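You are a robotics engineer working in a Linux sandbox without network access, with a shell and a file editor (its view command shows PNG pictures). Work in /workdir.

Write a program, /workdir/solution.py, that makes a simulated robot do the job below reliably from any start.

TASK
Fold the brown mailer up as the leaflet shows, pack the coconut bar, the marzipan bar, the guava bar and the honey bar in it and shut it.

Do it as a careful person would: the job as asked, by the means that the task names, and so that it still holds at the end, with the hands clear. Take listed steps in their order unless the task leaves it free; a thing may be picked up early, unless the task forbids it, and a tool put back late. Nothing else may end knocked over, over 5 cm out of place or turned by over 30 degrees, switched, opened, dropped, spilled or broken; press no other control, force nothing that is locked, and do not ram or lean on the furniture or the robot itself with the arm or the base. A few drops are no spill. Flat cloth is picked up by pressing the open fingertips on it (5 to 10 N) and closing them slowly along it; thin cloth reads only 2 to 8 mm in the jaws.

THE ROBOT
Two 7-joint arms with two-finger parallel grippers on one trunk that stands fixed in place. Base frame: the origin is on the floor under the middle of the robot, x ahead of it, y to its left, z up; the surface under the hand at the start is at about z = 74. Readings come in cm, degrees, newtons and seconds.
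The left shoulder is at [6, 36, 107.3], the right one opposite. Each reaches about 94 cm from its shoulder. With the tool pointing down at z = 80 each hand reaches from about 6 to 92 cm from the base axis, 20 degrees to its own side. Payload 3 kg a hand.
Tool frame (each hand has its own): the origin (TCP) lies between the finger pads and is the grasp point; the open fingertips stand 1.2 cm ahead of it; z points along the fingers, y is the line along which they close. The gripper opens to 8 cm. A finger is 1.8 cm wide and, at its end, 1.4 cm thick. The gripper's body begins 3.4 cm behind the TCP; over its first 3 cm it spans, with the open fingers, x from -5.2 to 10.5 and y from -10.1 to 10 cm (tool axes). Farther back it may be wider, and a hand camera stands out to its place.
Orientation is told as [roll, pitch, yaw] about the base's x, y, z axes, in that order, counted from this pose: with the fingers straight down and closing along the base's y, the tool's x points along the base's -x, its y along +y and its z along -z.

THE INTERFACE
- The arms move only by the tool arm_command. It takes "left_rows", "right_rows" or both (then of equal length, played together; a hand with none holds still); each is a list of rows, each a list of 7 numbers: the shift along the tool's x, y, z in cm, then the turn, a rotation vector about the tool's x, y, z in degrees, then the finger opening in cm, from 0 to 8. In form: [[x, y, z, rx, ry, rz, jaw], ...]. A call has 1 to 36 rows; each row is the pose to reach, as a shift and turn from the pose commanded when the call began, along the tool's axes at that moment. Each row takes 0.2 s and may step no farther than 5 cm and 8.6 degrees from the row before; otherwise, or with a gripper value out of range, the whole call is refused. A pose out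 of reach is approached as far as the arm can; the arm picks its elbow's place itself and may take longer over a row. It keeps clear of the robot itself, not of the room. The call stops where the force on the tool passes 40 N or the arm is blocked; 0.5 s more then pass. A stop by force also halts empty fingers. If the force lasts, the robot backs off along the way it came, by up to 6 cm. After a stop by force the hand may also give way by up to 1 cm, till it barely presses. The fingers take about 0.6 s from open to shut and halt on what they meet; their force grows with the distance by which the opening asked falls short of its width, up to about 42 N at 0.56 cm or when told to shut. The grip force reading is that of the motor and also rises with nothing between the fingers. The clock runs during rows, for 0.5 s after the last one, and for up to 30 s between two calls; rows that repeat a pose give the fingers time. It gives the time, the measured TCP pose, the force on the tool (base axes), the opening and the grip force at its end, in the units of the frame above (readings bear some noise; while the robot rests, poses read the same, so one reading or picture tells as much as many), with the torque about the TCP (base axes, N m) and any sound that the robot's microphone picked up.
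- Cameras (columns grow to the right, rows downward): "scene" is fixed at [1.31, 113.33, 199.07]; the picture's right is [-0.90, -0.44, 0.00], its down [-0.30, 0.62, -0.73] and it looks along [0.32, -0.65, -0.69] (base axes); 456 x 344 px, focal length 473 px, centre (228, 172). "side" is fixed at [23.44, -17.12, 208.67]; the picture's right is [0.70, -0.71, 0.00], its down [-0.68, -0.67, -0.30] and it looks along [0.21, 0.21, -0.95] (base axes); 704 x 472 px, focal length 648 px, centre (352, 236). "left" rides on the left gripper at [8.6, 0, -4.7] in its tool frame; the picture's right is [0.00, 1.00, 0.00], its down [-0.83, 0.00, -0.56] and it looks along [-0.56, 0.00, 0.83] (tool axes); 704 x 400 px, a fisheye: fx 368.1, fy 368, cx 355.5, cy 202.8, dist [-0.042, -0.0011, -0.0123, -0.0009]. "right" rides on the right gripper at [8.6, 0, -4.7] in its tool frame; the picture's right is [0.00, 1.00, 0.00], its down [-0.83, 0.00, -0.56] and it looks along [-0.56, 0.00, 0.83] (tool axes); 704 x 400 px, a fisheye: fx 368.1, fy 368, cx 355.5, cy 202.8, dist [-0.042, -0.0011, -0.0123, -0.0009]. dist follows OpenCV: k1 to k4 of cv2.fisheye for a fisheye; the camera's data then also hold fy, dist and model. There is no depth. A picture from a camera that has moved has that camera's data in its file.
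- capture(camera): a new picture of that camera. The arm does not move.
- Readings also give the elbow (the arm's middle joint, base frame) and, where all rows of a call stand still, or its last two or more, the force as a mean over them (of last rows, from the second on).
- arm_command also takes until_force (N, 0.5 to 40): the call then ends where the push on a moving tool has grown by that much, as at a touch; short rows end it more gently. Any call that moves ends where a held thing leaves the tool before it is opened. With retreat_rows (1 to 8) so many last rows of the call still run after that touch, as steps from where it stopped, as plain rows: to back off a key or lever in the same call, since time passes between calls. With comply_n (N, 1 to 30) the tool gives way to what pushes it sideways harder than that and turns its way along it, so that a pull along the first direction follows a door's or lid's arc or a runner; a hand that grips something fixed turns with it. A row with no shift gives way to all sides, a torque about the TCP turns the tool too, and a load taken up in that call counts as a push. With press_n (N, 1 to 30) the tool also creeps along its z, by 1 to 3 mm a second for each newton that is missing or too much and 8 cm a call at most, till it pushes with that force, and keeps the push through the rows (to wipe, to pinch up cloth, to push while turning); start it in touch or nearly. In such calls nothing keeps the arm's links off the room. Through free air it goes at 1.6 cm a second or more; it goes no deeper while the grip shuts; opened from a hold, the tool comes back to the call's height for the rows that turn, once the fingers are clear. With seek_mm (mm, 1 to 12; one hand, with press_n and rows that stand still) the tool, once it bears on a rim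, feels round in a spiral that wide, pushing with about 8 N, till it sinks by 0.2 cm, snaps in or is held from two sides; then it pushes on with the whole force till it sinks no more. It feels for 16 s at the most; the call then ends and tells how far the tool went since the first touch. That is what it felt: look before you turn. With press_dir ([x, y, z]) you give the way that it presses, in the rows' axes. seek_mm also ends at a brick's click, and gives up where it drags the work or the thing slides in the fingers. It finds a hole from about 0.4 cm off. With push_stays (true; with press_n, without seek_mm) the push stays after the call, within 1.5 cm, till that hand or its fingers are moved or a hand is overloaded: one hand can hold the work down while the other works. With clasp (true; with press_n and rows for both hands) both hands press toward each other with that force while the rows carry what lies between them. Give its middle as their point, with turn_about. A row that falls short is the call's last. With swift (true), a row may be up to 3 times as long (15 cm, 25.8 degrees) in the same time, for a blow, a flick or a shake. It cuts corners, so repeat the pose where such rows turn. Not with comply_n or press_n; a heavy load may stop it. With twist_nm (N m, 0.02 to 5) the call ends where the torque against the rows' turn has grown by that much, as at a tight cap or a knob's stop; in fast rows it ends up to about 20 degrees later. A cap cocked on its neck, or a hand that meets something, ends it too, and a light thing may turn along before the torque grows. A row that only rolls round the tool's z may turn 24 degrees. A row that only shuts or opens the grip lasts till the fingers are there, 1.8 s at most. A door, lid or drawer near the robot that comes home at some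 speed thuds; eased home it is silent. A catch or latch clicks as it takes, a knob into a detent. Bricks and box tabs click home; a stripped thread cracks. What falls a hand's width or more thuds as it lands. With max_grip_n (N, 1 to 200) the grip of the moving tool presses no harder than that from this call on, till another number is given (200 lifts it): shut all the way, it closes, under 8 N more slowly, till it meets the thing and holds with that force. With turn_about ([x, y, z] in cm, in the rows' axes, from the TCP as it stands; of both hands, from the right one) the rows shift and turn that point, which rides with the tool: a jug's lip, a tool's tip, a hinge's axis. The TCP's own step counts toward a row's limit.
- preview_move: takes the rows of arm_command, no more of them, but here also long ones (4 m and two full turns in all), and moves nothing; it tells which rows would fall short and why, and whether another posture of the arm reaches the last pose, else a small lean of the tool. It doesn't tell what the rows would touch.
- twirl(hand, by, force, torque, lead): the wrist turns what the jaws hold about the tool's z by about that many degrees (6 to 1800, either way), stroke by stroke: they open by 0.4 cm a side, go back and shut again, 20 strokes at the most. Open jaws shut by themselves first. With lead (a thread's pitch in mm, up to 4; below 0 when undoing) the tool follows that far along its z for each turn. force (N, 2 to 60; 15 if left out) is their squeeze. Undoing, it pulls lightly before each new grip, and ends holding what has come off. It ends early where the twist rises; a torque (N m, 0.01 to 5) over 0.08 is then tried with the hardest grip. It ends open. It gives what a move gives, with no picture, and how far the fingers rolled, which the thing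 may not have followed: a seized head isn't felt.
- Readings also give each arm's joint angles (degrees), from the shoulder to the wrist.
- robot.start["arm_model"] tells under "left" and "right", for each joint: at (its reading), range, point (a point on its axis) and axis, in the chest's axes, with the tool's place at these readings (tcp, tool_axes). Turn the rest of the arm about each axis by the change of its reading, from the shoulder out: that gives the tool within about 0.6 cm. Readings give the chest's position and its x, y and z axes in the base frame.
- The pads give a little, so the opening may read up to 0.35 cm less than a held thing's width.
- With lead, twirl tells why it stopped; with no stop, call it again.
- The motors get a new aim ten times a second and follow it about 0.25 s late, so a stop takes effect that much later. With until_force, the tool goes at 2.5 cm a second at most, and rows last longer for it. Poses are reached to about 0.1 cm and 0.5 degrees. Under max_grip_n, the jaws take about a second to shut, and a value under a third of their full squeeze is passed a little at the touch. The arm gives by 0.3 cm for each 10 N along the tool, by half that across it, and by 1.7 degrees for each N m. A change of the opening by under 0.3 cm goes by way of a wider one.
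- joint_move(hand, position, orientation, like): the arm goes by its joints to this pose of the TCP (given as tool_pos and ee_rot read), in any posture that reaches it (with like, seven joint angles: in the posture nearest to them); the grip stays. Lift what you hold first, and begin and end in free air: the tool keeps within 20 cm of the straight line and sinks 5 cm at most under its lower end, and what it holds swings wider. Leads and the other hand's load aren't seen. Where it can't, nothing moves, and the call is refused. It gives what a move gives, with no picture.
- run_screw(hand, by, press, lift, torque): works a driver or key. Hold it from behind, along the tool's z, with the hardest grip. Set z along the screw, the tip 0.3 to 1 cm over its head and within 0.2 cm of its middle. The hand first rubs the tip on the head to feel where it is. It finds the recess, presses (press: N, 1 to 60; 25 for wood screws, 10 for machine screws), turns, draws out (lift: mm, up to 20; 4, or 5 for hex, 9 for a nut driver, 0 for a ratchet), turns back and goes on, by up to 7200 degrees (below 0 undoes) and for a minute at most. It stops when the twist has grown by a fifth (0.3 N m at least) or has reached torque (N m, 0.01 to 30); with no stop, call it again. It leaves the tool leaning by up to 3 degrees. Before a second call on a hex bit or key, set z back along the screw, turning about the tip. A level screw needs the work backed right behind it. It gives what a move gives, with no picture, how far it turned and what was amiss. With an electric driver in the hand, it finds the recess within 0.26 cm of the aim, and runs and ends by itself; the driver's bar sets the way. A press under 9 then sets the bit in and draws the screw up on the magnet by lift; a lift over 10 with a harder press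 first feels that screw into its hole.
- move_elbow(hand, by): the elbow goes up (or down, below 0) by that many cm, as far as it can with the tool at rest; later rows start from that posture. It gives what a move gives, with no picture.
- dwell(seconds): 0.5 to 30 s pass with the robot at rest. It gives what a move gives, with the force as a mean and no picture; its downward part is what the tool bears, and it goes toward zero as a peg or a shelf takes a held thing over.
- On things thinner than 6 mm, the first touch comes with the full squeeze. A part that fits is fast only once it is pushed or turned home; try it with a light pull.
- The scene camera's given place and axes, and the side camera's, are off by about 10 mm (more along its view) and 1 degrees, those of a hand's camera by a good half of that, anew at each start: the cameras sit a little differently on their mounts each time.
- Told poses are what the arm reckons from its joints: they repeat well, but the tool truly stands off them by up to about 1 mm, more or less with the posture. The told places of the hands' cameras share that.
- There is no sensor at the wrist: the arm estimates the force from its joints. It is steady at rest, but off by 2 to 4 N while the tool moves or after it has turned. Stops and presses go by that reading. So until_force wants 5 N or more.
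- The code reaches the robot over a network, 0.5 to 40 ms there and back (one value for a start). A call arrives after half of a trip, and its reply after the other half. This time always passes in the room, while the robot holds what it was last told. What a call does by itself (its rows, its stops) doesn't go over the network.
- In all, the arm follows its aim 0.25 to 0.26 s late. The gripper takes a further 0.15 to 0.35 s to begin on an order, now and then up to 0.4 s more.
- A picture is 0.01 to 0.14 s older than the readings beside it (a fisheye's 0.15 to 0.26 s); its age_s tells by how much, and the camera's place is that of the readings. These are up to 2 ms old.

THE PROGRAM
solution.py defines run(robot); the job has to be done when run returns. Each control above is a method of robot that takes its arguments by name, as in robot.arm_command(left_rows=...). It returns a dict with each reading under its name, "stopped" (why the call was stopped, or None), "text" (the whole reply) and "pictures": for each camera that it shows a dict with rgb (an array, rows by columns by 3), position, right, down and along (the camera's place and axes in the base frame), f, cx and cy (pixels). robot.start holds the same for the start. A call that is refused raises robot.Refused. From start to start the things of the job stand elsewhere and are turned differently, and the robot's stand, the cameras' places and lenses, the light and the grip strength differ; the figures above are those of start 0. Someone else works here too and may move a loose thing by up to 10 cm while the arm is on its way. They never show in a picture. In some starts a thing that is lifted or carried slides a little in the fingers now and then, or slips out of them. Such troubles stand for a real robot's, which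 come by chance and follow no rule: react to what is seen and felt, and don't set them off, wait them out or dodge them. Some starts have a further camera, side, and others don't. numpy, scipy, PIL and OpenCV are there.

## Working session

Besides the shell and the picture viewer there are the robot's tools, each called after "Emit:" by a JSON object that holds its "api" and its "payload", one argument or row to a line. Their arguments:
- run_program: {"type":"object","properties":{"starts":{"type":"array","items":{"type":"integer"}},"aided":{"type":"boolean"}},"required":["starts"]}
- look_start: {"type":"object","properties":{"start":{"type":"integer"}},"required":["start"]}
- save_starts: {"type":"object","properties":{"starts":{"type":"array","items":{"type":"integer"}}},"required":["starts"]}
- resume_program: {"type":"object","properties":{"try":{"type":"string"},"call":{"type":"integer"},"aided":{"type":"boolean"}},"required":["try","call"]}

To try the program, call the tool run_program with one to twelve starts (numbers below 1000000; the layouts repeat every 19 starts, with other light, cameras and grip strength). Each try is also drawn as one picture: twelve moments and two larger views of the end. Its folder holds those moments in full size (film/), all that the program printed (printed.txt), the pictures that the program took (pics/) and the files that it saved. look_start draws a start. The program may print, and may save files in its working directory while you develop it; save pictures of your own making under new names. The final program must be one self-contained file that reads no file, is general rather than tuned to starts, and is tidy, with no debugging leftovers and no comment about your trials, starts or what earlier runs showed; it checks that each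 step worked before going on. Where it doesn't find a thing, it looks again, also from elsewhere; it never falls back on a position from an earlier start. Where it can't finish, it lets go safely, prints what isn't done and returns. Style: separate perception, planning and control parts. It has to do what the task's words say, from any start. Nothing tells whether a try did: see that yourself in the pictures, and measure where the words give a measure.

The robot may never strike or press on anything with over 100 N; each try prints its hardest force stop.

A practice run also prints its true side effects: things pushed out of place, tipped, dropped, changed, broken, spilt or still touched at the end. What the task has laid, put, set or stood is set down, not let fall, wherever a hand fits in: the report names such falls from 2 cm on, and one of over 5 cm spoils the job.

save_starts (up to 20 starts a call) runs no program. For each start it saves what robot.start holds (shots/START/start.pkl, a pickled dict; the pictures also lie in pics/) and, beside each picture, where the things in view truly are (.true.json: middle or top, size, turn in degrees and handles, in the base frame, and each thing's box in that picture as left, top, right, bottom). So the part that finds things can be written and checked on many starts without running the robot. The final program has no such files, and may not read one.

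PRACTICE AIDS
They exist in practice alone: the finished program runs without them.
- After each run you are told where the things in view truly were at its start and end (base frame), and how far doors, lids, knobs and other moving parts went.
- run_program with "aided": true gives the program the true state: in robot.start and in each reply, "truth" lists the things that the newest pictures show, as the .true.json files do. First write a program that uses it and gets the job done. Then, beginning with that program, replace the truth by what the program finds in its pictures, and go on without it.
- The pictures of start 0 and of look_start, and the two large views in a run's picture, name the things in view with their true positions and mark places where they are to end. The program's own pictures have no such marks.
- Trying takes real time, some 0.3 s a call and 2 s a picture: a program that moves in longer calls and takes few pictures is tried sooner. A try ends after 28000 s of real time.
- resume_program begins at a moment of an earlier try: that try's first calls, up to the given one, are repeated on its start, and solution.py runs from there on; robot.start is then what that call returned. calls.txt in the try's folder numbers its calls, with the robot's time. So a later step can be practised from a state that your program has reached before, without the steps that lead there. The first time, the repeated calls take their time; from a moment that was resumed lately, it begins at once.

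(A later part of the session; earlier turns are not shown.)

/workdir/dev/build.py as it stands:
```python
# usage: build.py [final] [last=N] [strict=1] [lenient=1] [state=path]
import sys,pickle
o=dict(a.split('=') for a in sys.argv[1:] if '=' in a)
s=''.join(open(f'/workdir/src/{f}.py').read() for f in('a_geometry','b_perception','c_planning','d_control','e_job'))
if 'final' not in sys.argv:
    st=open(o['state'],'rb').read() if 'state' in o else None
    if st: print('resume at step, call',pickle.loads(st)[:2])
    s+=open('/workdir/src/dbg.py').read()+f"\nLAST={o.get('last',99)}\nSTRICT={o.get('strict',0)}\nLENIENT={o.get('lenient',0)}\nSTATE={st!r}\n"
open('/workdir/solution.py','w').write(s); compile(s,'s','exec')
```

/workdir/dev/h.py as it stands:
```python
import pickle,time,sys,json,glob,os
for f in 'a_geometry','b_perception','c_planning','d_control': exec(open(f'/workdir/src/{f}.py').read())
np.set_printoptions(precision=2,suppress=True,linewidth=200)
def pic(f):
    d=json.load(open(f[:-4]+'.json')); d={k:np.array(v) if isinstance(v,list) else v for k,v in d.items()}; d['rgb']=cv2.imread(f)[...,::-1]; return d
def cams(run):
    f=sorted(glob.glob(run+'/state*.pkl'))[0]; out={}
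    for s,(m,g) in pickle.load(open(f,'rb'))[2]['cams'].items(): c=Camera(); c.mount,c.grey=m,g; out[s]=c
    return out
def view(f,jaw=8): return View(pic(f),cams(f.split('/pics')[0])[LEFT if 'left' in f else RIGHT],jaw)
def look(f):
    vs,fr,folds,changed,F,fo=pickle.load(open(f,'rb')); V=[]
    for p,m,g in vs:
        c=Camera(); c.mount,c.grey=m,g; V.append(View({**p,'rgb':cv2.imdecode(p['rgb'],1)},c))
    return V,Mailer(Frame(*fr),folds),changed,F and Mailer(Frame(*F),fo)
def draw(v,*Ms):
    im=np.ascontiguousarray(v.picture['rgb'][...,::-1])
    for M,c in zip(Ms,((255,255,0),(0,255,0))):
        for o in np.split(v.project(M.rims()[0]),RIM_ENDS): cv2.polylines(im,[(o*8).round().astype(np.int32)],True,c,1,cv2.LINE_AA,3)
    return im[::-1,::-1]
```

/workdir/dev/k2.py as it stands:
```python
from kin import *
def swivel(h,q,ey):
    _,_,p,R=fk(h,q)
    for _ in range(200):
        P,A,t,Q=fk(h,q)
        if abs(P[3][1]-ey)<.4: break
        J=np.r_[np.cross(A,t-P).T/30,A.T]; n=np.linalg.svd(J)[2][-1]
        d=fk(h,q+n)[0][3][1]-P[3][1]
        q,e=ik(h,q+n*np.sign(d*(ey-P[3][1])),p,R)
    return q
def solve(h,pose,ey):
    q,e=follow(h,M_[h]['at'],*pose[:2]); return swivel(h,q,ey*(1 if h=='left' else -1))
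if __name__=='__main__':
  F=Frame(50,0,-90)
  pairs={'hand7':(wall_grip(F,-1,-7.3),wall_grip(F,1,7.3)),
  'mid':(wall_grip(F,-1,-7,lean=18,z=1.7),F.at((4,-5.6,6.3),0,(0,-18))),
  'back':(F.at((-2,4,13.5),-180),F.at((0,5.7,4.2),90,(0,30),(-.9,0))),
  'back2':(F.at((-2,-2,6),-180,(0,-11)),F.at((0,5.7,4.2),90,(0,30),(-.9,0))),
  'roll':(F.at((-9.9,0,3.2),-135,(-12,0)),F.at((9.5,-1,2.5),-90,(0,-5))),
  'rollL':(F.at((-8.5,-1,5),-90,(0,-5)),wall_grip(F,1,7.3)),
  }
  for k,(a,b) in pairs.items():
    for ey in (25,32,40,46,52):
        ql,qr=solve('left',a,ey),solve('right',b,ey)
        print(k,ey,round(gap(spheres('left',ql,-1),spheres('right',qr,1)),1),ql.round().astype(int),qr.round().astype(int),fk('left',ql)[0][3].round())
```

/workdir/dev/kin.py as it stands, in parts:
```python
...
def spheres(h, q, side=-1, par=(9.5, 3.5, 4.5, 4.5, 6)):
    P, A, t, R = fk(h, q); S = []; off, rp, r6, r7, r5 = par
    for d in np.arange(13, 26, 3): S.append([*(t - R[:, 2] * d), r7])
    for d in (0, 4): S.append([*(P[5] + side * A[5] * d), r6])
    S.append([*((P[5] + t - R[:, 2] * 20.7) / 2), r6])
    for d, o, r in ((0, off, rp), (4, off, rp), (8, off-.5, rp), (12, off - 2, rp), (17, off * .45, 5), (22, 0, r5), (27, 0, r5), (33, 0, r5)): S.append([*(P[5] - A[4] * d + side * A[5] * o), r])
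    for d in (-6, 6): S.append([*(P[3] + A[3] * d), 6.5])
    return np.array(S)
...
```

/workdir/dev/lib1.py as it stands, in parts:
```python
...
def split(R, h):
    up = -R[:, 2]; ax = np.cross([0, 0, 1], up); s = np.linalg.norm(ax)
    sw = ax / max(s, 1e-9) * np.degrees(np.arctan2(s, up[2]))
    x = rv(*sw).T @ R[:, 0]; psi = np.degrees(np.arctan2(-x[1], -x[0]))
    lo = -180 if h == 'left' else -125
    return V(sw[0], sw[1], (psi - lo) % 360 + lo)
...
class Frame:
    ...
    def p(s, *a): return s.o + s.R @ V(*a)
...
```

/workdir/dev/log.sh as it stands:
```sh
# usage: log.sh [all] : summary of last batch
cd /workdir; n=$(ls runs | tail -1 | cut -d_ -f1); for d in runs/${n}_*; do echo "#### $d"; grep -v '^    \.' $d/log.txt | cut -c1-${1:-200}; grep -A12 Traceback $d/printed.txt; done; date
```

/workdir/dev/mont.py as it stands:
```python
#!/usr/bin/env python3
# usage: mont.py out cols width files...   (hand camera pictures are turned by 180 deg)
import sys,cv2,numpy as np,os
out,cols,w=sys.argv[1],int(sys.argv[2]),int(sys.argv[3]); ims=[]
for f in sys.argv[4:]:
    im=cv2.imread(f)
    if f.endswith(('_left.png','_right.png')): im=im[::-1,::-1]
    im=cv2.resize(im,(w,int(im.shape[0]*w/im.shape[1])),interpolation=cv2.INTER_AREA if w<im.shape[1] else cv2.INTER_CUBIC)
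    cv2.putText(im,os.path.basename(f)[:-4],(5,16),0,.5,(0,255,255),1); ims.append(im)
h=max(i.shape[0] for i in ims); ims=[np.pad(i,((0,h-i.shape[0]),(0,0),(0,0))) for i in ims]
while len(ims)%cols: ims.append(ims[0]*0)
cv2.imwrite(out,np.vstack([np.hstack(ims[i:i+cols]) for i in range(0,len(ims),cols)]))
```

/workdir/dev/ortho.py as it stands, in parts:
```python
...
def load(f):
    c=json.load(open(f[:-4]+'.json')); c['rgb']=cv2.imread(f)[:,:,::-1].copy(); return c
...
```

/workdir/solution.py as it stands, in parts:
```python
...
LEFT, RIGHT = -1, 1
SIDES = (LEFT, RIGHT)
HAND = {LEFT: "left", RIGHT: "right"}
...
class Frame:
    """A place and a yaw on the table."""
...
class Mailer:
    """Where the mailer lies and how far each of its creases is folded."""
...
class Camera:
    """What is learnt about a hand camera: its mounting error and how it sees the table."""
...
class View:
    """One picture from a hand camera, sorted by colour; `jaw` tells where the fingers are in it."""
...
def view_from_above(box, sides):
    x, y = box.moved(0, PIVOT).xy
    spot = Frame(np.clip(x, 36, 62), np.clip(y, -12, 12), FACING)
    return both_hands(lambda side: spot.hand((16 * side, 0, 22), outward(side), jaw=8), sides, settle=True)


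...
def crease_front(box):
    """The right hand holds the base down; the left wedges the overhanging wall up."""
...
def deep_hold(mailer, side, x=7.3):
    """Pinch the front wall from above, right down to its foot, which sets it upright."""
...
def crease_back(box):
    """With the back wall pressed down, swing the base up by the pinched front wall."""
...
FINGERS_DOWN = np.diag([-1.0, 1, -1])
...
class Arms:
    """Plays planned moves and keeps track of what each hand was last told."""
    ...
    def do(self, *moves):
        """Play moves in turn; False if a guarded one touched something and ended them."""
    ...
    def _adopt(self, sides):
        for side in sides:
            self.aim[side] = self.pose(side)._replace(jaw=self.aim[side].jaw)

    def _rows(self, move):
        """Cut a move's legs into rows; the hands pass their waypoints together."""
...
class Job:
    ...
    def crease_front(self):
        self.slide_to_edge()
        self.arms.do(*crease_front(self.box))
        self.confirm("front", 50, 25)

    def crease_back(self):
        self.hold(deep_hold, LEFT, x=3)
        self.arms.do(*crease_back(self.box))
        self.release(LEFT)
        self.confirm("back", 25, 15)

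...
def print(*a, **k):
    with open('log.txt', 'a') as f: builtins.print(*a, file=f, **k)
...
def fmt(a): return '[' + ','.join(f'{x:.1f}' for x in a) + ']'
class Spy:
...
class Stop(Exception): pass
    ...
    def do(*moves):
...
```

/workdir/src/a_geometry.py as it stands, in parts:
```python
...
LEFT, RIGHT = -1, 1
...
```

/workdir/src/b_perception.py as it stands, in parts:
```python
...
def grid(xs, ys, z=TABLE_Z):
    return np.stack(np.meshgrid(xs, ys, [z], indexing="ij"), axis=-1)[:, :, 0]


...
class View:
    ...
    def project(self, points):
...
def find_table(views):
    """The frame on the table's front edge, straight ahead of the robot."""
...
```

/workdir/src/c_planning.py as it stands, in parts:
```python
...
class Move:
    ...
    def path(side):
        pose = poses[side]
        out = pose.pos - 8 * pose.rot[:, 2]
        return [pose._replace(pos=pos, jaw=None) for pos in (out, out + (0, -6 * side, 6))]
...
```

```bash
cd /workdir && tail -14 runs/054_start2/log.txt | cut -c1-200; tail -22 runs/054_start0/log.txt | cut -c1-160; cat dev/kin.py; cat dev/s2.py | cut -c1-200
```

```text
    .87/0 l[-5,4,7]j0.00 r[0,-1,8]j0.00 [-0.0,0.1,-0.4] 
    .88/0 l[-5,-2,6]j0.00 r[4,0,8]j0.00 [-3.1,0.2,-37.2] 
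    .89/0 l[0,-2,-2]j0.00 r[0,1,-1]j0.00 [-3.2,0.3,-37.2] 
    .90/0 l[0,-1,-2]j7.97 r[-1,0,0]j7.97 [0.8,0.5,6.4] 
  look 92 q=0.96 0s moved [0.9,0.5,6.2] err [0.1,-0.0,-0.3] F=-1(0)
    .93/0 l[1,-1,-1]j0.00 r[0,0,0]j0.00 [-0.1,0.0,0.3] 
    .96/0 l[0,-1,-2]j0.00 r[0,-1,0]j0.00 [-0.1,0.0,0.3] 
    .97/0 l[0,-2,7]j0.00 r[0,-3,10]j0.00 [-0.1,0.0,0.3] 
    .98/0 l[-1,4,7]j0.00 r[4,4,8]j0.00 [-1.5,-5.0,-5.5] 
    .99/0 l[-1,1,-1]j0.00 r[1,0,-2]j0.00 [-1.5,-5.0,-6.0] 
  !! 100 ["left hand out of reach, approached as far as the arm can: row 1 (row 1: the arm would meet the robot's body; short by 2.1 cm and 7"]
    .100/0 l[0,-1,1]j1.10 r[1,0,-1]j1.10 [-0.0,-0.2,0.1] 
TROUBLE the left hand could not reach its place
  folds
    .49/0 l[0,0,0]j0.00 r[-1,0,-3]j0.00 [5.0,-6.5,-20.3] 
    .50/0 l[1,-1,1]j8.01 r[-1,0,-1]j8.01 [0.4,-0.1,-0.5] 
  look 52 q=0.92 0s moved [0.4,-0.1,-0.6] err [0.0,-0.0,-0.1] F=-0
    .53/0 l[1,0,0]j4.00 r[-2,1,0]j4.00 [-0.0,0.0,0.1] 
    .54/1 l[1,2,0]j4.00 r[1,2,0]j4.00 [-0.0,0.0,0.1] 
    .55/2 l[2,1,0]j4.00 r[6,-5,27]j4.00 [-0.0,0.0,0.1] 
    .56/3 l[1,-4,-1]j4.00 r[2,4,22]j4.00 [-0.0,0.4,0.1] F=98
    .57/4 l[1,0,0]j4.00 r[2,4,21]j4.00 [-0.0,0.4,0.1] F=48
    .58/5 l[1,0,0]j4.00 r[-1,2,-1]j4.00 [-0.0,0.4,0.1] 
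    .59/6 l[2,1,0]j4.00 r[-2,1,-1]j4.00 [-0.0,0.4,0.1] 
    .60/0 l[1,-1,1]j8.01 r[0,2,-1]j8.01 [-0.0,0.4,0.1] 
  look 62 q=0.89 0s moved [-0.0,0.4,0.1] err [-0.0,-0.0,0.1] F=49(48)
== 3 crease the back wall call 62 t=116
    .63/0 l[1,-1,2]j8.01 r[-2,1,-1]j8.01 [0.0,0.0,-0.1] 
    .66/0 l[1,0,1]j8.01 r[-1,0,-1]j8.01 [0.0,0.0,-0.1] 
    .67/0 l[1,-2,4]j0.35 r[-1,0,-1]j8.01 [0.1,0.1,-0.1] F=87
    .68/0 l[1,-1,3]j0.37 r[-1,1,1]j0.00 [0.0,0.1,-0.1] 
    .69/1 l[2,0,2]j0.37 r[3,-7,26]j0.00 [0.0,0.1,-0.1] 
  !! 70 ['left hand out of reach, approached as far as the arm can: row 8 (row 8: the arm would meet the other arm; short by 0.6 cm and 1.0 ']
    .70/2 l[-1,-1,-1]j0.24 r[3,-5,26]j0.00 [0.0,1.1,-0.1] B=34 L=2 F=67
TROUBLE the left hand could not reach its place
  folds B=34 L=2 F=67
import sys; sys.path.insert(0,'/workdir/dev')
from lib1 import *
from builtins import print
MODEL = pickle.load(open('/workdir/shots/0/start.pkl','rb'))['arm_model']
M_ = {h: {k: np.array(v, float) for k, v in m.items()} for h, m in MODEL.items()}
def rod(u, a):
    K = np.array([[0,-u[2],u[1]],[u[2],0,-u[0]],[-u[1],u[0],0]]); return np.eye(3)+np.sin(a)*K+(1-np.cos(a))*K@K
for m in M_.values(): m['axis'] /= np.linalg.norm(m['axis'],axis=1)[:,None]
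Z = V(0,0,107.31)
def fk(h, q):
    m = M_[h]; T = np.eye(3); t = np.zeros(3); pts = []; ax = []
    for a0, a, p, u in zip(m['at'], q, m['point'], m['axis']):
        pts.append(T @ p + t); ax.append(T @ u); Q = rod(u, np.radians(a - a0)); t = t + T @ (p - Q @ p); T = T @ Q
    return np.array(pts) + Z, np.array(ax), T @ m['tcp'] + t + Z, T @ m['tool_axes'].T
def ik(h, q, p, R, it=8, null=0):
    q = np.array(q, float); lo, hi = M_[h]['range'].T
    for _ in range(it):
        P, A, t, Q = fk(h, q); E = R @ Q.T; w = V(E[2,1]-E[1,2], E[0,2]-E[2,0], E[1,0]-E[0,1])/2
        e = np.r_[(p - t) / 30, w]
        if np.abs(e).max() < 3e-4: break
        J = np.r_[np.cross(A, t - P).T / 30, A.T]
        for k in range(2):
            dq = np.degrees(J.T @ np.linalg.solve(J @ J.T + 1e-4 * np.eye(6), e))
            bad = ((q + dq < lo) & (q <= lo + .01)) | ((q + dq > hi) & (q >= hi - .01))
            if not bad.any(): break
            J[:, bad] = 0
        q = np.clip(q + dq * min(1, 20 / np.abs(dq).max()), lo, hi)
    return q, np.abs(e).max() * 30
def follow(h, q, p, R, n=12):
    _, _, p0, Q = fk(h, q); a, b = split(Q, h), split(R, h)
    for f in np.linspace(0, 1, n + 1)[1:]: q, e = ik(h, q, p0 + (p - p0) * f, join(a + (b - a) * f))
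    return q, e
def spheres(h, q, side=-1, par=(9.5, 3.5, 4.5, 4.5, 6)):
    P, A, t, R = fk(h, q); S = []; off, rp, r6, r7, r5 = par
    for d in np.arange(13, 26, 3): S.append([*(t - R[:, 2] * d), r7])
    for d in (0, 4): S.append([*(P[5] + side * A[5] * d), r6])
    S.append([*((P[5] + t - R[:, 2] * 20.7) / 2), r6])
    for d, o, r in ((0, off, rp), (4, off, rp), (8, off-.5, rp), (12, off - 2, rp), (17, off * .45, 5), (22, 0, r5), (27, 0, r5), (33, 0, r5)): S.append([*(P[5] - A[4] * d + side * A[5] * o), r])
    for d in (-6, 6): S.append([*(P[3] + A[3] * d), 6.5])
    return np.array(S)
def gap(a, b): return (np.linalg.norm(a[:, None, :3] - b[None, :, :3], axis=2) - a[:, None, 3] - b[None, :, 3]).min()
if __name__ == '__main__':
    ql=[17.8, 21.1, 21.6, 115.1, 7.4, 61.8, 36.9]; qr=[-8.4, 29.0, 36.3, 145.6, 59.2, 4.3, -128.1]
    print(fk('left',ql)[2], fk('right',qr)[2], M_['left']['axis'].round(1), M_['left']['range'])
    o=pickle.load(open('/workdir/runs/016_start0/probe.pkl','rb')); F = Frame(48, 6, -90, 88); D=[(ql,qr)]
    for x in o:
        if x[6] is not None and x[6]<30:
            q,e=follow('right',M_['right']['at'],*F.at((x[6]+.5,x[4],x[5]),x[2],x[3])[:2]); D.append((x[8],q))
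    for sl in (1,-1):
        for sr in (1,-1):
            g=np.array([gap(spheres('left',a,sl),spheres('right',b,sr)) for a,b in D]); print(sl,sr,len(g),g[0].round(1),np.percentile(g,[0,10,50,90,100]).round(1))
def back1(b):
    F = true_frame(b.last)
    g = lambda **k: wall_grip(F, -1, -3, **k)
    hold = lambda z: F.at((6, 8.8, z), 60, 28 * cs(60), (.9, 0), 0)
    b.go(right=F.at((16, 12, 12), 60, jaw=0), left=[F.at((-10, -8, 14), -180, jaw=8), g(z=7, y=-7.2, jaw=8)], sync=True)
    b.go(left=g(y=-7.2, jaw=8), v=1.5, hold=1)
    b.go(left=[g(y=-7.2, jaw=3), g()], v=.5, hold=5); rep(b, F, 'grip')
    b.go(right=[hold(5), hold(1.5)], sync=True); b.go(right=hold(-.6), v=.4, hold=1)
    def arc(a): return g(dy=10.3 - 10.3 * cs(a)[0], dz=10.3 * cs(a)[1], pitch=-a * .35)
    for A in ([5, 10, 20], [30, 40, 50, 62]):
        b.go(left=[arc(a) for a in A], v=1); rep(b, F, A[-1])
    b.go(left=[arc(a) for a in (50, 40, 30)], v=2); rep(b, F, 'rel')
    b.go(right=[hold(2), F.at((20, 14, 6), 60, 20 * cs(60)), F.at((26, 4, 12), 0)]); rep(b, F, 'off')
    b.go(left=[arc(a) for a in (20, 10, 3)], v=2); b.go(left=g(), v=.3); rep(b, F, 'down')
    b.go(left=g(jaw=8), hold=5); b.go(left=[g(z=1, y=-7.2, jaw=8), g(z=9, y=-7.2, jaw=8)], v=2, sync=True); rep(b, F, 'let go')
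def back2(b):
    F = true_frame(b.last)
    def lid(a, out=0):
        d = np.interp(a, [60, 90], [2., 0])
        e = V(5.15, .15 - d) + 16 * cs(a) + .15 * cs(a - 90)
        return F.at((6.8 + out, *e), 0, (34, 0), (-.9, 1.4), 0)
    def wall(a, out=0):
        e = V(5.15, .15) + 4.2 * cs(a) + (.15 + out) * cs(a - 90)
        t = np.interp(a, [90, 170], [38, 5])
        return F.at((-2, *e), 90, (0, t), (-.9, 0), 4)
    hold = lambda z: F.at((-18.3, 0, z), -180, (-18, 0), (.9, 0), 5.5)
    b.go(right=[F.at((22, 14, 12), 0, jaw=0), lid(17, 7)], left=[hold(9), hold(2.5)], sync=True); b.go(left=hold(-.6), v=.4, hold=1)
    for A in ([17, 30, 40, 50, 60, 70, 80, 90], [100, 110, 120, 130, 138]):
        b.go(right=[lid(a) for a in A], v=2); rep(b, F, A[-1])
    b.go(right=[lid(a) for a in (130, 115, 100, 85, 70, 60)] + [lid(60, 9)], v=3); rep(b, F, 'rel')
    b.go(right=[F.at((14, 18, 10), 90, (0, 25), jaw=4), F.at((-2, 16, 5), 90, (0, 30)), wall(65, 2.5)], sync=True); rep(b, F, 'behind')
    for A in ([70, 85, 100, 115, 130], [140, 150, 160], [168], [176], [182]):
        b.go(right=[wall(a) for a in A], v=.7 if A[0] < 160 else .3, w=4); rep(b, F, A[-1])
    b.go(right=[wall(a) for a in (160, 140, 120, 100, 80)] + [wall(70, 4)], v=1.5); rep(b, F, 'rel')
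    b.go(right=[F.at((24, 12, 10), 90, (0, 20)), F.at((26, 0, 16), 0)], left=[hold(6), F.at((-22, -6, 14), -180)], sync=True); rep(b, F, 'end')
```

View /workdir/runs/054_start2/film.png

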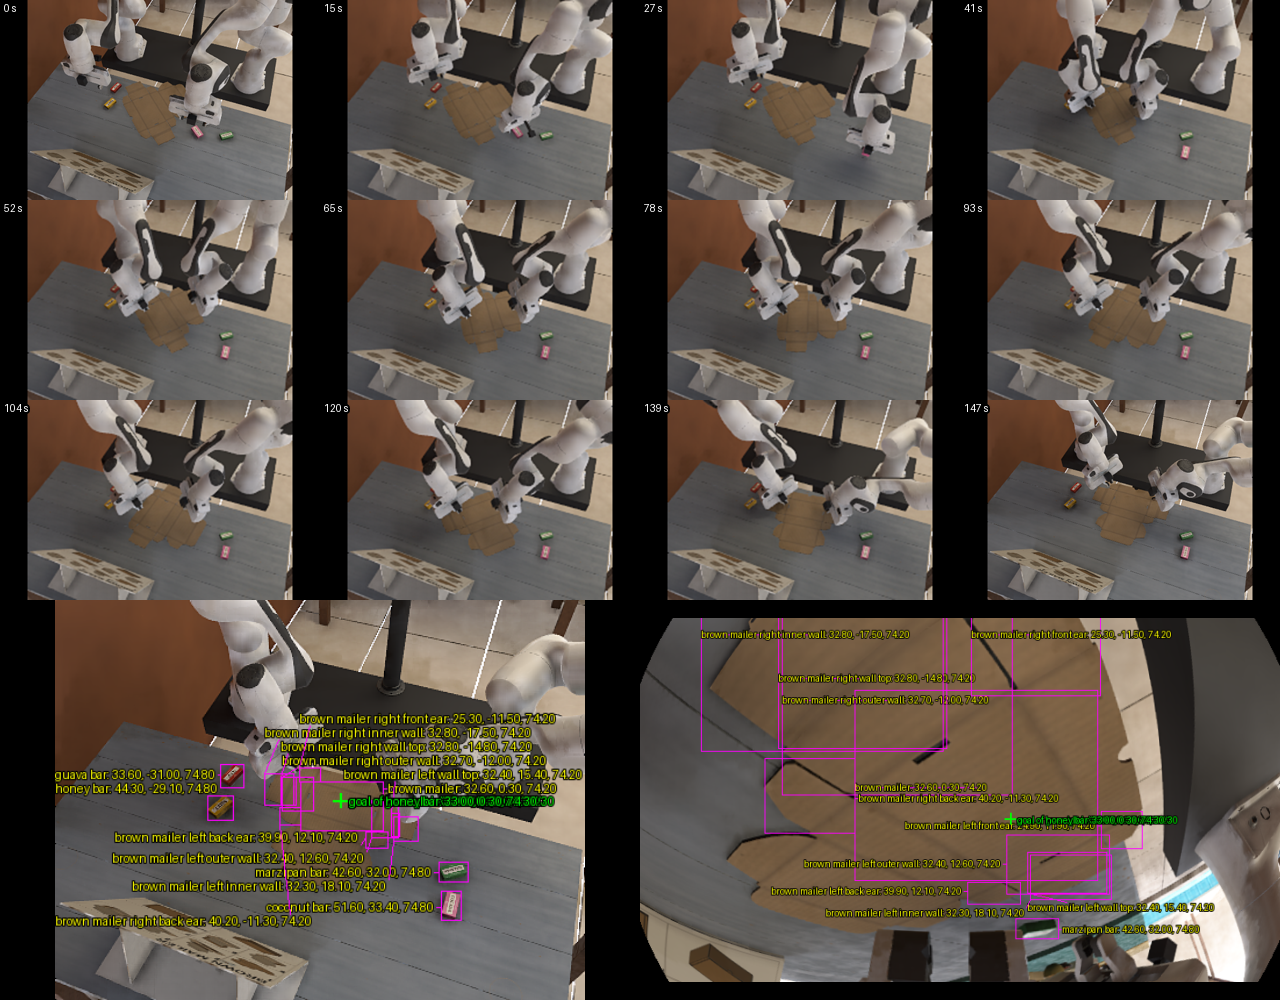

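```bash
cd /workdir && python3 dev/kin.py; python3 dev/build.py && cat >> solution.py <<'EOF'
def run(robot):
    spy=Spy(robot); a=Arms(spy); rec=[]
    def J(): return [list(a.reading[HAND[s]+'_joint angles']) for s in SIDES]
    def jm(s,p,like):
        e=Rotation.from_matrix(p.rot@FINGERS_DOWN).as_euler('xyz',degrees=True); t=a.reading['clock']
        a.reading=spy.joint_move(hand=HAND[s],position=p.pos.tolist(),orientation=e.tolist(),like=like); a._adopt([s])
        print(HAND[s],like,'->',a.reading[HAND[s]+'_joint angles'],a.reading[HAND[s]+'_elbow'],fmt(a.aim[s].pos-p.pos),'%.1fs'%(a.reading['clock']-t))
    for x,like in ((30,[0,0,0,140,0,50,0]),(42,[40,-20,-40,140,0,50,0]),(42,[-40,-20,40,140,0,50,0])):
        box=Frame(x,0,-90); box.origin[2]+=3
        for s in SIDES: jm(s,view_from_above(box,SIDES).paths[s][0],like)
        for m in [view_from_above(box,SIDES)]+crease_front(box)+deep_hold(Mailer(box),LEFT,3).take+crease_back(box)+[view_from_above(box,SIDES)]:
            q=J(); rows=a._rows(m)
            try: a.do(m)
            except Trouble: continue
            rec.append((q,J(),{s:[tuple(p) for p in r] for s,r in rows.items()}))
    pickle.dump(rec,open('rec.pkl','wb'))
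EOF
```

```text
[46.10814478 -0.48817666 91.16141371] [ 43.83397497 -15.62146743  75.73352283] [[ 0.   0.  -1. ]
 [ 0.1  1.   0. ]
 [ 0.3 -0.  -1. ]
 [ 0.1  1.   0. ]
 [-0.8  0.1  0.6]
 [ 0.1  1.   0. ]
 [ 0.   0.   1. ]] [[-164.  164.]
 [ -99.   99.]
 [-164.  164.]
 [   6.  174.]
 [-164.  164.]
 [ -33.  179.]
 [-209.  119.]]
1 1 82 6.3 [-5.5 -3.3  0.4  5.7 12.4]
1 -1 82 10.6 [-5.5 -1.   1.4  5.9 12.4]
-1 1 82 2.0 [-5.5 -4.  -0.8  3.7  6.9]
-1 -1 82 10.1 [-5.5 -3.3  0.1  5.1 10.1]
```

Emit:
{"api": "run_program", "payload": {
  "starts": [3],
  "aided": true
}}

```text
start 3: the program ran to its end; ended at 168 s after 63 calls; force stops 0; side effects: none; picture: runs/055_start3/film.png
truly, at the start (base frame, cm): brown mailer middle [57.6, -8.7, 74.1], turned -105.0 degrees; coconut bar middle [52.0, 15.3, 74.8], turned -114.0 degrees; brown mailer inside top [58.0, -8.8, 74.3], turned -105.0 degrees; marzipan bar middle [60.6, 18.6, 74.8], turned -159.0 degrees; guava bar middle [61.3, -35.2, 74.8], turned -36.0 degrees; honey bar middle [74.5, -35.2, 74.8], turned 25.0 degrees; brown mailer right inner wall middle [52.8, -25.8, 74.1], turned to 0.0 degrees (shut 90.0, open 0.0); brown mailer right wall top middle [53.6, -23.2, 74.1], turned to 0.0 degrees (shut 90.0, open 0.0); brown mailer right back ear middle [61.7, -21.9, 74.1], turned to 0.0 degrees (shut 90.0, open 0.0); brown mailer right outer wall middle [54.3, -20.5, 74.1], turned to -0.0 degrees (shut 90.0, open 0.0); brown mailer right lid wing middle [69.4, -22.8, 74.1], turned to 0.0 degrees (shut 90.0, open 0.0); brown mailer left inner wall middle [62.3, 8.5, 74.1], turned to 0.0 degrees (shut 90.0, open 0.0); brown mailer right front ear middle [47.3, -18.0, 74.1], turned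 to -0.0 degrees (shut 90.0, open 0.0); brown mailer left wall top middle [61.6, 5.9, 74.1], turned to 0.0 degrees (shut 90.0, open 0.0); brown mailer left outer wall middle [60.9, 3.2, 74.1], turned to -0.0 degrees (shut 90.0, open 0.0); brown mailer left back ear middle [67.9, 0.6, 74.1], turned to 0.0 degrees (shut 90.0, open 0.0)
truly, at the end (base frame, cm): brown mailer middle [57.6, -8.7, 74.1], turned -105.0 degrees; coconut bar middle [52.0, 15.3, 74.8], turned -114.0 degrees; brown mailer inside top [58.0, -8.8, 74.3], turned -105.0 degrees; marzipan bar middle [60.6, 18.6, 74.8], turned -159.0 degrees; guava bar middle [61.3, -35.2, 74.8], turned -36.0 degrees; honey bar middle [74.5, -35.2, 74.8], turned 25.0 degrees; brown mailer right front ear middle [47.3, -18.0, 74.1], turned to -0.0 degrees (shut 90.0, open 0.0); brown mailer right outer wall middle [54.3, -20.5, 74.1], turned to -0.0 degrees (shut 90.0, open 0.0); brown mailer front wall middle [50.3, -6.7, 74.1], turned to 0.0 degrees (shut 90.0, open 0.0); brown mailer right wall top middle [53.6, -23.2, 74.1], turned to 0.0 degrees (shut 90.0, open 0.0); brown mailer right inner wall middle [52.8, -25.8, 74.1], turned to 0.0 degrees (shut 90.0, open 0.0); brown mailer left front ear middle [53.5, 4.6, 74.1], turned to -0.0 degrees (shut 90.0, open 0.0); brown mailer right back ear middle [61.7, -21.9, 74.1], turned to 0.0 degrees (shut 90.0, open 0.0); brown mailer left inner wall middle [62.3, 8.5, 74.1], turned to 0.0 degrees (shut 90.0, open 0.0); brown mailer left wall top middle [61.6, 5.9, 74.1], turned to 0.0 degrees (shut 90.0, open 0.0); brown mailer left outer wall middle [60.9, 3.2, 74.1], turned to -0.0 degrees (shut 90.0, open 0.0)
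truly, parts that move: brown mailer right inner wall turns from 90 (shut) to 0 (open) degrees: 0 at the start, 0 to 0 on the way, 0 at the end; brown mailer right wall top turns from 90 (shut) to 0 (open) degrees: 0 at the start, 0 to 0 on the way, 0 at the end; brown mailer right back ear turns from 90 (shut) to 0 (open) degrees: 0 at the start, 0 to 0 on the way, 0 at the end; brown mailer right outer wall turns from 90 (shut) to 0 (open) degrees: -0 at the start, -0 to -0 on the way, -0 at the end; brown mailer right lid wing turns from 90 (shut) to 0 (open) degrees: 0 at the start, 0 to 0 on the way, 0 at the end; brown mailer left inner wall turns from 90 (shut) to 0 (open) degrees: 0 at the start, 0 to 0 on the way, 0 at the end; brown mailer right front ear turns from 90 (shut) to 0 (open) degrees: -0 at the start, -0 to -0 on the way, -0 at the end; brown mailer left wall top turns from 90 (shut) to 0 (open) degrees: 0 at the start, 0 to 0 on the way, 0 at the end
```

```bash
cd /workdir && sh dev/log.sh 220 | sed 's/out of reach, approached as far as the arm can//'
```

```text
#### runs/055_start3
left [0, 0, 0, 140, 0, 50, 0] -> [44.8, -24.9, -11.9, 159.9, -7.2, 44.7, -50.9] [2.9, 41.41, 139.41] [-0.0,-0.0,0.0] 2.6s
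right [0, 0, 0, 140, 0, 50, 0] -> [44.9, -25.0, -12.0, 159.9, -7.5, 44.8, -51.1] [2.89, -41.48, 139.28] [-0.0,-0.0,0.0] 2.1s
  !! 4 ['left hand : row 11 (row 11: joint 2, 4 at its end (1 is at the shoulder); short by 0']
  !! 10 ['left hand : row 11 (row 11: joint 2, 4 at its end (1 is at the shoulder); short by 1']
  !! 11 ['left hand : row 4 (row 4: joint 2, 4 at its end (1 is at the shoulder); short by 0.4']
  !! 16 ["left hand : row 1 (row 1: the arm would meet the robot's body; short by 0.7 cm and 1"]
  !! 17 ["left hand : row 1 (row 1: the arm would meet the robot's body; short by 1.7 cm and 3"]
  !! 19 ["left hand : row 1 (row 1: the arm would meet the robot's body; short by 1.7 cm and 3"]
  !! 21 ["left hand : row 2 (row 2: the arm would meet the robot's body; short by 0.7 cm and 0"]
left [40, -20, -40, 140, 0, 50, 0] -> [79.9, -16.3, -53.4, 145.5, -18.3, 46.0, -49.5] [11.81, 41.2, 139.01] [0.0,0.0,-0.0] 4.9s
right [40, -20, -40, 140, 0, 50, 0] -> [79.8, -16.3, -53.2, 145.5, -18.1, 46.1, -49.4] [11.78, -41.19, 139.0] [-0.0,0.0,0.0] 1.8s
  !! 37 ['left hand : row 5 (row 5: the arm would meet the other arm; short by 0.9 cm and 2.0 ']
  !! 38 ['left hand : row 1 (row 1: the arm would meet the other arm; short by 1.8 cm and 3.0 ']
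left [-40, -20, 40, 140, 0, 50, 0] -> [18.0, -10.1, 9.2, 146.1, 2.3, 43.9, -64.8] [7.89, 34.0, 139.8] [-0.0,-0.0,0.0] 4.0s
right [-40, -20, 40, 140, 0, 50, 0] -> [17.2, -10.1, 9.9, 146.0, 2.3, 44.1, -64.5] [7.89, -33.9, 139.8] [0.0,-0.0,0.0] 4.2s
  !! 49 ['left hand : row 21 (row 21: the arm would meet the other arm; short by 0.3 cm and 0.']
  !! 58 ['left hand : row 9 (row 9: the arm would meet the other arm; short by 0.6 cm and 1.0 ']
  !! 59 ['left hand : row 1 (row 1: the arm would meet the other arm; short by 1.5 cm and 3.0 ']
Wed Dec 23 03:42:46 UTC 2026
```

```bash
cd /workdir && cat > dev/k4.py <<'EOF'
import sys; sys.path.insert(0,'/workdir/dev'); import kin
exec(open('/workdir/dev/h.py').read())
rec=pickle.load(open('runs/055_start3/rec.pkl','rb'))
np.set_printoptions(precision=0)
for i,(q0,q1,rows) in enumerate(rec):
    if i>=34: break
    for s,r in rows.items():
        k=(s+1)//2; q=q0[k]
        for p in r: q,e=kin.ik(HAND[s],q,p[0],p[1])
        if np.abs(np.array(q1[k])-q0[k]).max()>8: print(i,HAND[s][0],len(r),np.round(q1[k]).astype(int),np.round(q-q1[k]).astype(int)[[0,2,4]],'gap %.1f'%kin.gap(kin.spheres('left',q1[0],-1),kin.spheres('right',q1[1],1)))
EOF
python3 dev/k4.py; cat dev/k3.py | head -30 | cut -c1-200
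```

```text
1 l 16 [ -2 -83 115 151  96  53  31] [ 7 -1  6] gap 4.9
1 r 16 [  65    0  -28  157   18   40 -145] [ 9  8 20] gap 4.9
2 r 34 [  69   23  -14  138   38   40 -159] [0 0 0] gap 1.0
3 l 23 [-12 -80 106 151  92  53  21] [1 0 2] gap -5.9
4 l 11 [  3 -77 100 156  81  56  34] [0 0 0] gap -3.1
5 r 3 [  68   12  -18  136   26   50 -151] [ 2 -2  1] gap 2.4
6 l 13 [-19 -82 104 152  98  76 -81] [ 4 -1  7] gap 9.6
7 l 11 [-21 -91 103 151 102  85 -82] [-2  1 -4] gap 8.1
8 r 16 [  64   25  -20  133   46   52 -157] [ 1 -8  6] gap -5.3
10 r 14 [ 38 -27 -25 173 -20  33 -57] [ 1 -1 -1] gap 13.7
14 l 21 [ 56   5   0 152 -61  21 113] [ 2 -2  1] gap 7.4
14 r 21 [  80   31  -43  116   38   66 -166] [ 1 -1  1] gap 7.4
15 l 7 [ 99  29 -43 148 -56   0 118] [ 1 -1 -1] gap 6.1
17 l 23 [102  24 -48 149 -18   2  76] [-16  11 -32] gap 0.6
18 l 11 [136  17 -74 156 -20  10  83] [ 0  0 -1] gap 2.5
19 r 3 [  81   31  -44  116   38   66 -166] [-1  1  0] gap 7.6
20 l 15 [ 150   42 -113  162   52   51   -9] [ 10 -11 -12] gap 14.9
20 r 15 [ 125   24 -102  149   36   42  -97] [ 1 -1 -3] gap 14.9
21 l 19 [132  38 -76 144  61  43 -83] [-18  16 -31] gap 7.3
22 l 6 [120  43 -61 142  71  39 -89] [0 0 0] gap 9.6
24 r 16 [  62   39  -36  114   52   64 -157] [-1  1  0] gap 5.2
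26 r 14 [ 118   22  -99  152   37   38 -102] [ 2 -3 -5] gap 7.0
27 l 3 [117  44 -62 139  69  41 -90] [ 0  0 -1] gap 10.6
29 l 9 [ 131   38 -105  143   45   57  -96] [ 0  0 -1] gap 4.9
29 r 9 [ 134   32 -107  144   39   54  -92] [0 0 0] gap 4.9
31 l 21 [-46 -15 107 156 -26  10  87] [-1  0 -3] gap 10.5
31 r 21 [  25   23   15  119   10   56 -148] [ 1 -1  0] gap 10.5
32 l 7 [-71 -32 134 152 -18  -4  88] [-1  0 -1] gap 9.7
32 r 7 [  26   29   15  123    9   47 -147] [ 1 -1  0] gap 9.7
from k2 import *
for yaw in (-90,-120,-150,-180):
  F=Frame(50,0,yaw)
  for az in (-180,0):
    out=[]
    for a in (F.at((0,0.2,13.5),az,(0,-15),(0,-2.15 if az else 2.15)),F.at((0,-4,5.7),az,(0,-15),(0,-2.15 if az else 2.15))):
        ql,qr=solve('left',a,29),solve('right',F.at((0,5.7,4.2),90,(0,30),(-.9,0)),32)
        out+=[round(gap(spheres('left',ql,-1),spheres('right',qr,1)),1)]
    print(yaw,az,out,ql.round().astype(int),qr.round().astype(int))
```

```bash
cd /workdir && grep -A6 "def wall_grip" dev/*.py | cut -c1-200 | head -9; grep -l "back1(b)" runs/*/solution.py | head -20 | tr '\n' ' '; grep -h -E "^(20|62) " runs/01[1-5]*/log.txt | cut -c1-220 | head; python3 - <<'EOF'
import pickle,glob
seen={}
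for f in glob.glob('/workdir/runs/*/state1.pkl'):
    n=int(f.split('start')[1].split('/')[0]); d=pickle.load(open(f,'rb'))[2]; seen[n]=(round(d['table'][0]),round(d['table'][2]+90,1))
print(sorted(seen.items()))
EOF
```

```text
dev/lib1.py:def wall_grip(F, s, x, z=.6, jaw=0, lean=0, pitch=0, dz=0, y=-5.15, dy=0):
dev/lib1.py-    p, R, j = F.at((x, y, z), 0 if s > 0 else -180, (s * lean, 0), (0, 0), jaw)
dev/lib1.py-    Q = rv(*(F.R[:, 0] * pitch)); o = F.p(0, -5.15, .15)
dev/lib1.py-    return (o + Q @ (p - o) + F.R @ V(0, dy, dz), Q @ R, j)
runs/017_start0/solution.py runs/019_start0/solution.py runs/020_start0/solution.py runs/021_start0/solution.py runs/022_start0/solution.py runs/023_start0/solution.py runs/024_start0/solution.py runs/025_start0/solution.py runs/026_start0/solution.py runs/027_start0/solution.py runs/028_start0/solution.py runs/029_start0/solution.py runs/030_start0/solution.py runs/031_start0/solution.py runs/033_start0/solution.py runs/034_start0/solution.py runs/035_start0/solution.py runs/036_start0/solution.py runs/037_start0/solution.py runs/038_start0/solution.py [(0, (35, 0.5)), (2, (25, 0.5))]
```

```bash
cd /workdir && for d in $(grep -l "def back1" runs/01*/solution.py | xargs -n1 dirname); do echo $d; grep -h -E -B2 -A4 "^62" $d/log.txt $d/printed.txt 2>/dev/null| cut -c1-170 | head -7; done | head -24; python3 - <<'EOF'
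exec(open('/workdir/dev/h.py').read())
out=[]
for n in range(19):
    s=pickle.load(open(f'/workdir/shots/{n}/start.pkl','rb'))
    V=[View(s['pictures'][h],Camera()) for h in('left','right')]
    out.append((n,np.round(s['chest position'],1).tolist()[2]))
print(out)
EOF
ls runs | grep -E "^0(03|39)" | tr '\n' ' '
```

```text
runs/013_start0
runs/014_start0
runs/017_start0
runs/019_start0
[(0, 107.3), (1, 107.3), (2, 107.3), (3, 107.3), (4, 107.3), (5, 107.3), (6, 107.3), (7, 107.3), (8, 107.3), (9, 107.3), (10, 107.3), (11, 107.3), (12, 107.3), (13, 107.3), (14, 107.3), (15, 107.3), (16, 107.3), (17, 107.3), (18, 107.3)]
003_start0 039_start0 039_start1 039_start10 039_start14 039_start16 039_start17 039_start18 039_start2 039_start3 039_start5 039_start7 039_start9 
```

```bash
cd /workdir && for d in runs/039*; do echo -n "$d "; grep -h -o "table[^]]*]" $d/log.txt | head -1; done; head -14 runs/013_start0/log.txt | cut -c1-200; grep -A9 "def back1" runs/013_start0/solution.py | cut -c1-200
```

```text
runs/039_start0 runs/039_start1 runs/039_start10 runs/039_start14 runs/039_start16 runs/039_start17 runs/039_start18 runs/039_start2 runs/039_start3 runs/039_start5 runs/039_start7 runs/039_start9 #2 down lf[0,-1,3]j7.74 rf[2,2,1]j4.00|[0.0,0.0,0.1] y0 t0| F=50
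#3 grip lf[1,-2,4]j0.37 rf[1,3,0]j4.00|[0.1,0.2,-0.0] y0 t0| F=86
#4 lifted lf[0,-1,2]j0.26 rf[0,0,0]j4.00|[0.1,0.1,8.9] y0 t12| F=33
#7 under lf[-1,-2,2]j0.26 rf[4,3,0]j0.00|[0.0,0.0,8.9] y0 t13| F=33 L=1
#8 down lf[-2,-2,3]j0.26 rf[4,2,0]j0.00|[0.0,0.1,0.8] y1 t2| B=3 F=92 L=1 rbe=11 rw=6
#9 down lf[-4,-4,11]j0.26 rf[3,2,0]j0.00|[0.0,0.2,0.3] y1 t3| B=4 F=93 L=2 lo=1 rbe=11 rw=7
#10 40 lf[-3,-3,10]j0.26 rf[4,5,1]j0.00|[0.0,0.0,1.2] y1 t13| B=7 F=102 L=4 lo=2 rbe=11 rw=13
#11 90 lf[0,-2,9]j0.26 rf[-1,4,1]j0.00|[0.1,0.2,-0.0] y0 t0| F=90 lo=1 rbe=11 rw=19
#13 rel lf[-1,-2,9]j0.26 rf[-1,2,0]j0.00|[0.1,0.2,-0.0] y0 t0| F=90 lo=1 rbe=11 rw=19
#15 let go lf[0,-1,2]j8.01 rf[0,1,1]j0.00|[0.1,0.2,0.1] y0 t0| F=56 lo=1 rbe=11 rw=19
#18 90 lf[0,-3,29]j5.52 rf[1,3,1]j0.00|[0.0,0.0,0.1] y0 t0| rbe=11 rw=19
#19 140 lf[1,-4,28]j5.52 rf[2,4,1]j0.00|[0.0,0.0,0.1] y0 t0| F=56
#20 165 lf[0,-4,29]j5.52 rf[1,2,-2]j0.00|[0.0,0.0,0.1] y0 t0| F=56 rbe=11
#21 170 lf[0,-4,28]j5.52 rf[2,2,0]j0.00|[0.0,0.0,0.1] y0 t0| F=56 rbe=11
def back1(b, W):
    F = true_frame(b.last); x = -2.5
    b.go(left=[F.at((-10, -8, 14), -180, jaw=8), F.at((x, -7.2, 7), -180)], sync=True)
    b.go(left=F.at((x, -7.2, .6), -180), v=1.5, hold=1); rep(b, F, 'down')
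    b.go(left=[F.at((x, -7.2, .6), -180, jaw=3), wall_grip(F, -1, x)], v=.5, hold=5); rep(b, F, 'grip')
    F = W
    b.go(left=[wall_grip(F, -1, x, dz=.5), wall_grip(F, -1, x, dz=4, pitch=10), wall_grip(F, -1, x, dz=10, pitch=45)], v=1.5, w=5); rep(b, F, 'lifted')
    def wing(a, out=0):
        d = np.interp(a, [0, 60, 90], [2., 2., 0])
        e = V(np.interp(a, [60, 90], [12.5, 11.0]) + out, *(V(5.15, .15) + np.interp(a, [14, 30], [11, 11.5]) * cs(a) + .15 * cs(a - 90)))grep: runs/039_start0/log.txt: No such file or directory
grep: runs/039_start1/log.txt: No such file or directory
grep: runs/039_start10/log.txt: No such file or directory
grep: runs/039_start14/log.txt: No such file or directory
grep: runs/039_start16/log.txt: No such file or directory
grep: runs/039_start17/log.txt: No such file or directory
grep: runs/039_start18/log.txt: No such file or directory
grep: runs/039_start2/log.txt: No such file or directory
grep: runs/039_start3/log.txt: No such file or directory
grep: runs/039_start5/log.txt: No such file or directory
grep: runs/039_start7/log.txt: No such file or directory
grep: runs/039_start9/log.txt: No such file or directory
```

```bash
cd /workdir && python3 - <<'EOF'
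exec(open('/workdir/dev/h.py').read())
for n in range(19):
    T={}
    for f in glob.glob(f'shots/{n}/**/*.true.json',recursive=True):
        d=json.load(open(f)); d=d if isinstance(d,list) else d.get('things',d)
        for t in d: T[t['name']]=t
    o=[(k,t.get('centre'),t.get('size'),t.get('yaw')) for k,t in T.items() if 'mailer' not in k and 'bar' not in k]
    e=''
    fs=sorted(glob.glob(f'runs/039_start{n}/pics/*_left.png')+glob.glob(f'runs/039_start{n}/pics/*_right.png'))
    if fs:
        c={s:Camera() for s in SIDES}; t=find_table([View(pic(f),c[LEFT if 'left' in f else RIGHT]) for f in fs[2:8]]); e=t and (round(t.xy[0],1),t.yaw)
    print(n,e,T['brown mailer']['centre'][:2],T['brown mailer']['yaw'],o)
EOF
python3 dev/mont.py v/sc.png 5 300 $(for n in $(seq 0 18); do ls shots/$n/pics/*scene.png; done) 2>&1 | tail -1
```

```text
0 (np.float64(34.0), -90.0) [46.9, 6.9] -70.0 []
1 (np.float64(39.7), -89.5) [59.7, -13.2] -98.0 []
2 None [41.3, -8.8] 48.0 []
3 (np.float64(44.8), -90.0) [57.6, -8.7] -105.0 []
4  [49.1, 5.4] 109.0 []
5 (np.float64(40.2), -90.0) [65.9, 6.4] -174.0 []
6  [45.6, -0.2] -73.0 []
7 (np.float64(40.2), -89.5) [66.9, 3.1] 146.0 []
8  [46.1, -14.5] -105.0 []
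9 (np.float64(29.0), -89.5) [43.7, -5.3] -124.0 []
10 (np.float64(30.0), -89.5) [57.2, 4.3] 108.0 []
11  [44.6, -1.1] -79.0 []
12  [41.6, 1.6] -72.0 [('leaflet', [78.3, 10.0, 87.3], [42.0, 19.3, 26.5], -85.0)]
13  [50.4, 0.3] 167.0 []
14 (np.float64(39.5), -89.5) [56.4, -19.1] 45.0 []
15  [49.3, -9.1] 163.0 []
16 (np.float64(23.2), -88.5) [39.9, -3.6] -33.0 []
17 (np.float64(39.5), -90.5) [67.2, -23.5] 52.0 []
18 None [41.2, -14.3] 128.0 []
```

View /workdir/v/sc.png

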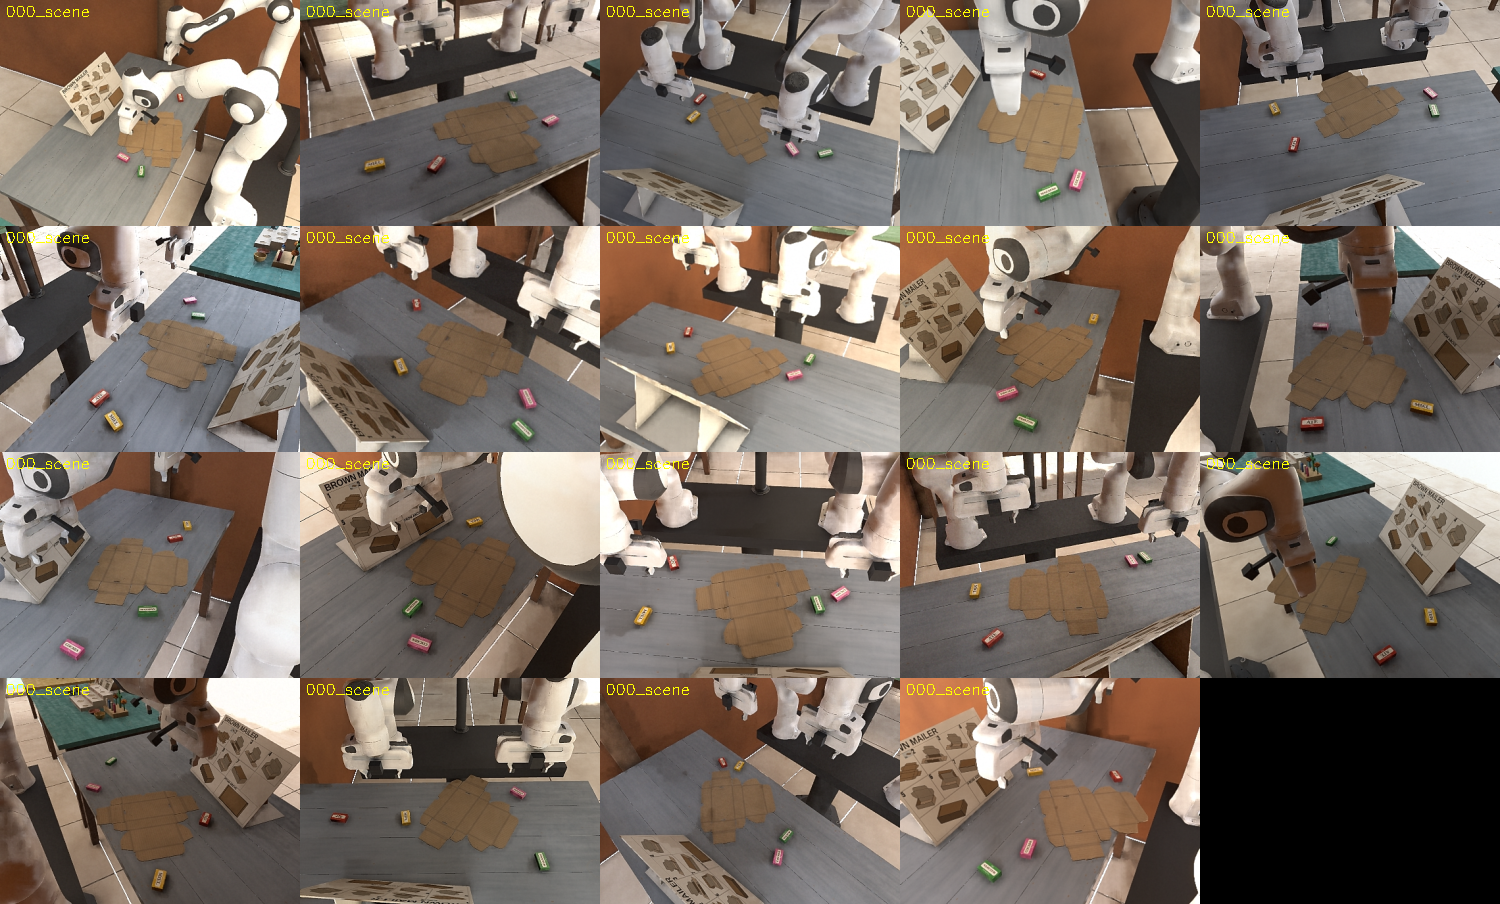

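```bash
cd /workdir && python3 - <<'EOF'
exec(open('/workdir/dev/h.py').read())
ims=[]
for n in (2,16,18,9,10,0):
    fs=sorted(glob.glob(f'runs/039_start{n}/pics/*_left.png')+glob.glob(f'runs/039_start{n}/pics/*_right.png'))
    v=View(pic(fs[2]),Camera()); P=v.project(grid(np.arange(90,15,-.25),np.arange(25,-25,-.25))).astype(np.float32)
    im=cv2.remap(np.ascontiguousarray(v.picture['rgb'][...,::-1]),P[...,0],P[...,1],1)
    for x in range(20,90,10): cv2.line(im,(0,(90-x)*4),(200,(90-x)*4),(0,255,0)); cv2.putText(im,str(x),(0,(90-x)*4),0,.4,(0,255,255))
    cv2.putText(im,f'L{n}',(150,20),0,.5,(0,0,255)); ims.append(im)
cv2.imwrite('v/o.png',np.hstack(ims))
EOF
```

```text
(no output)
```

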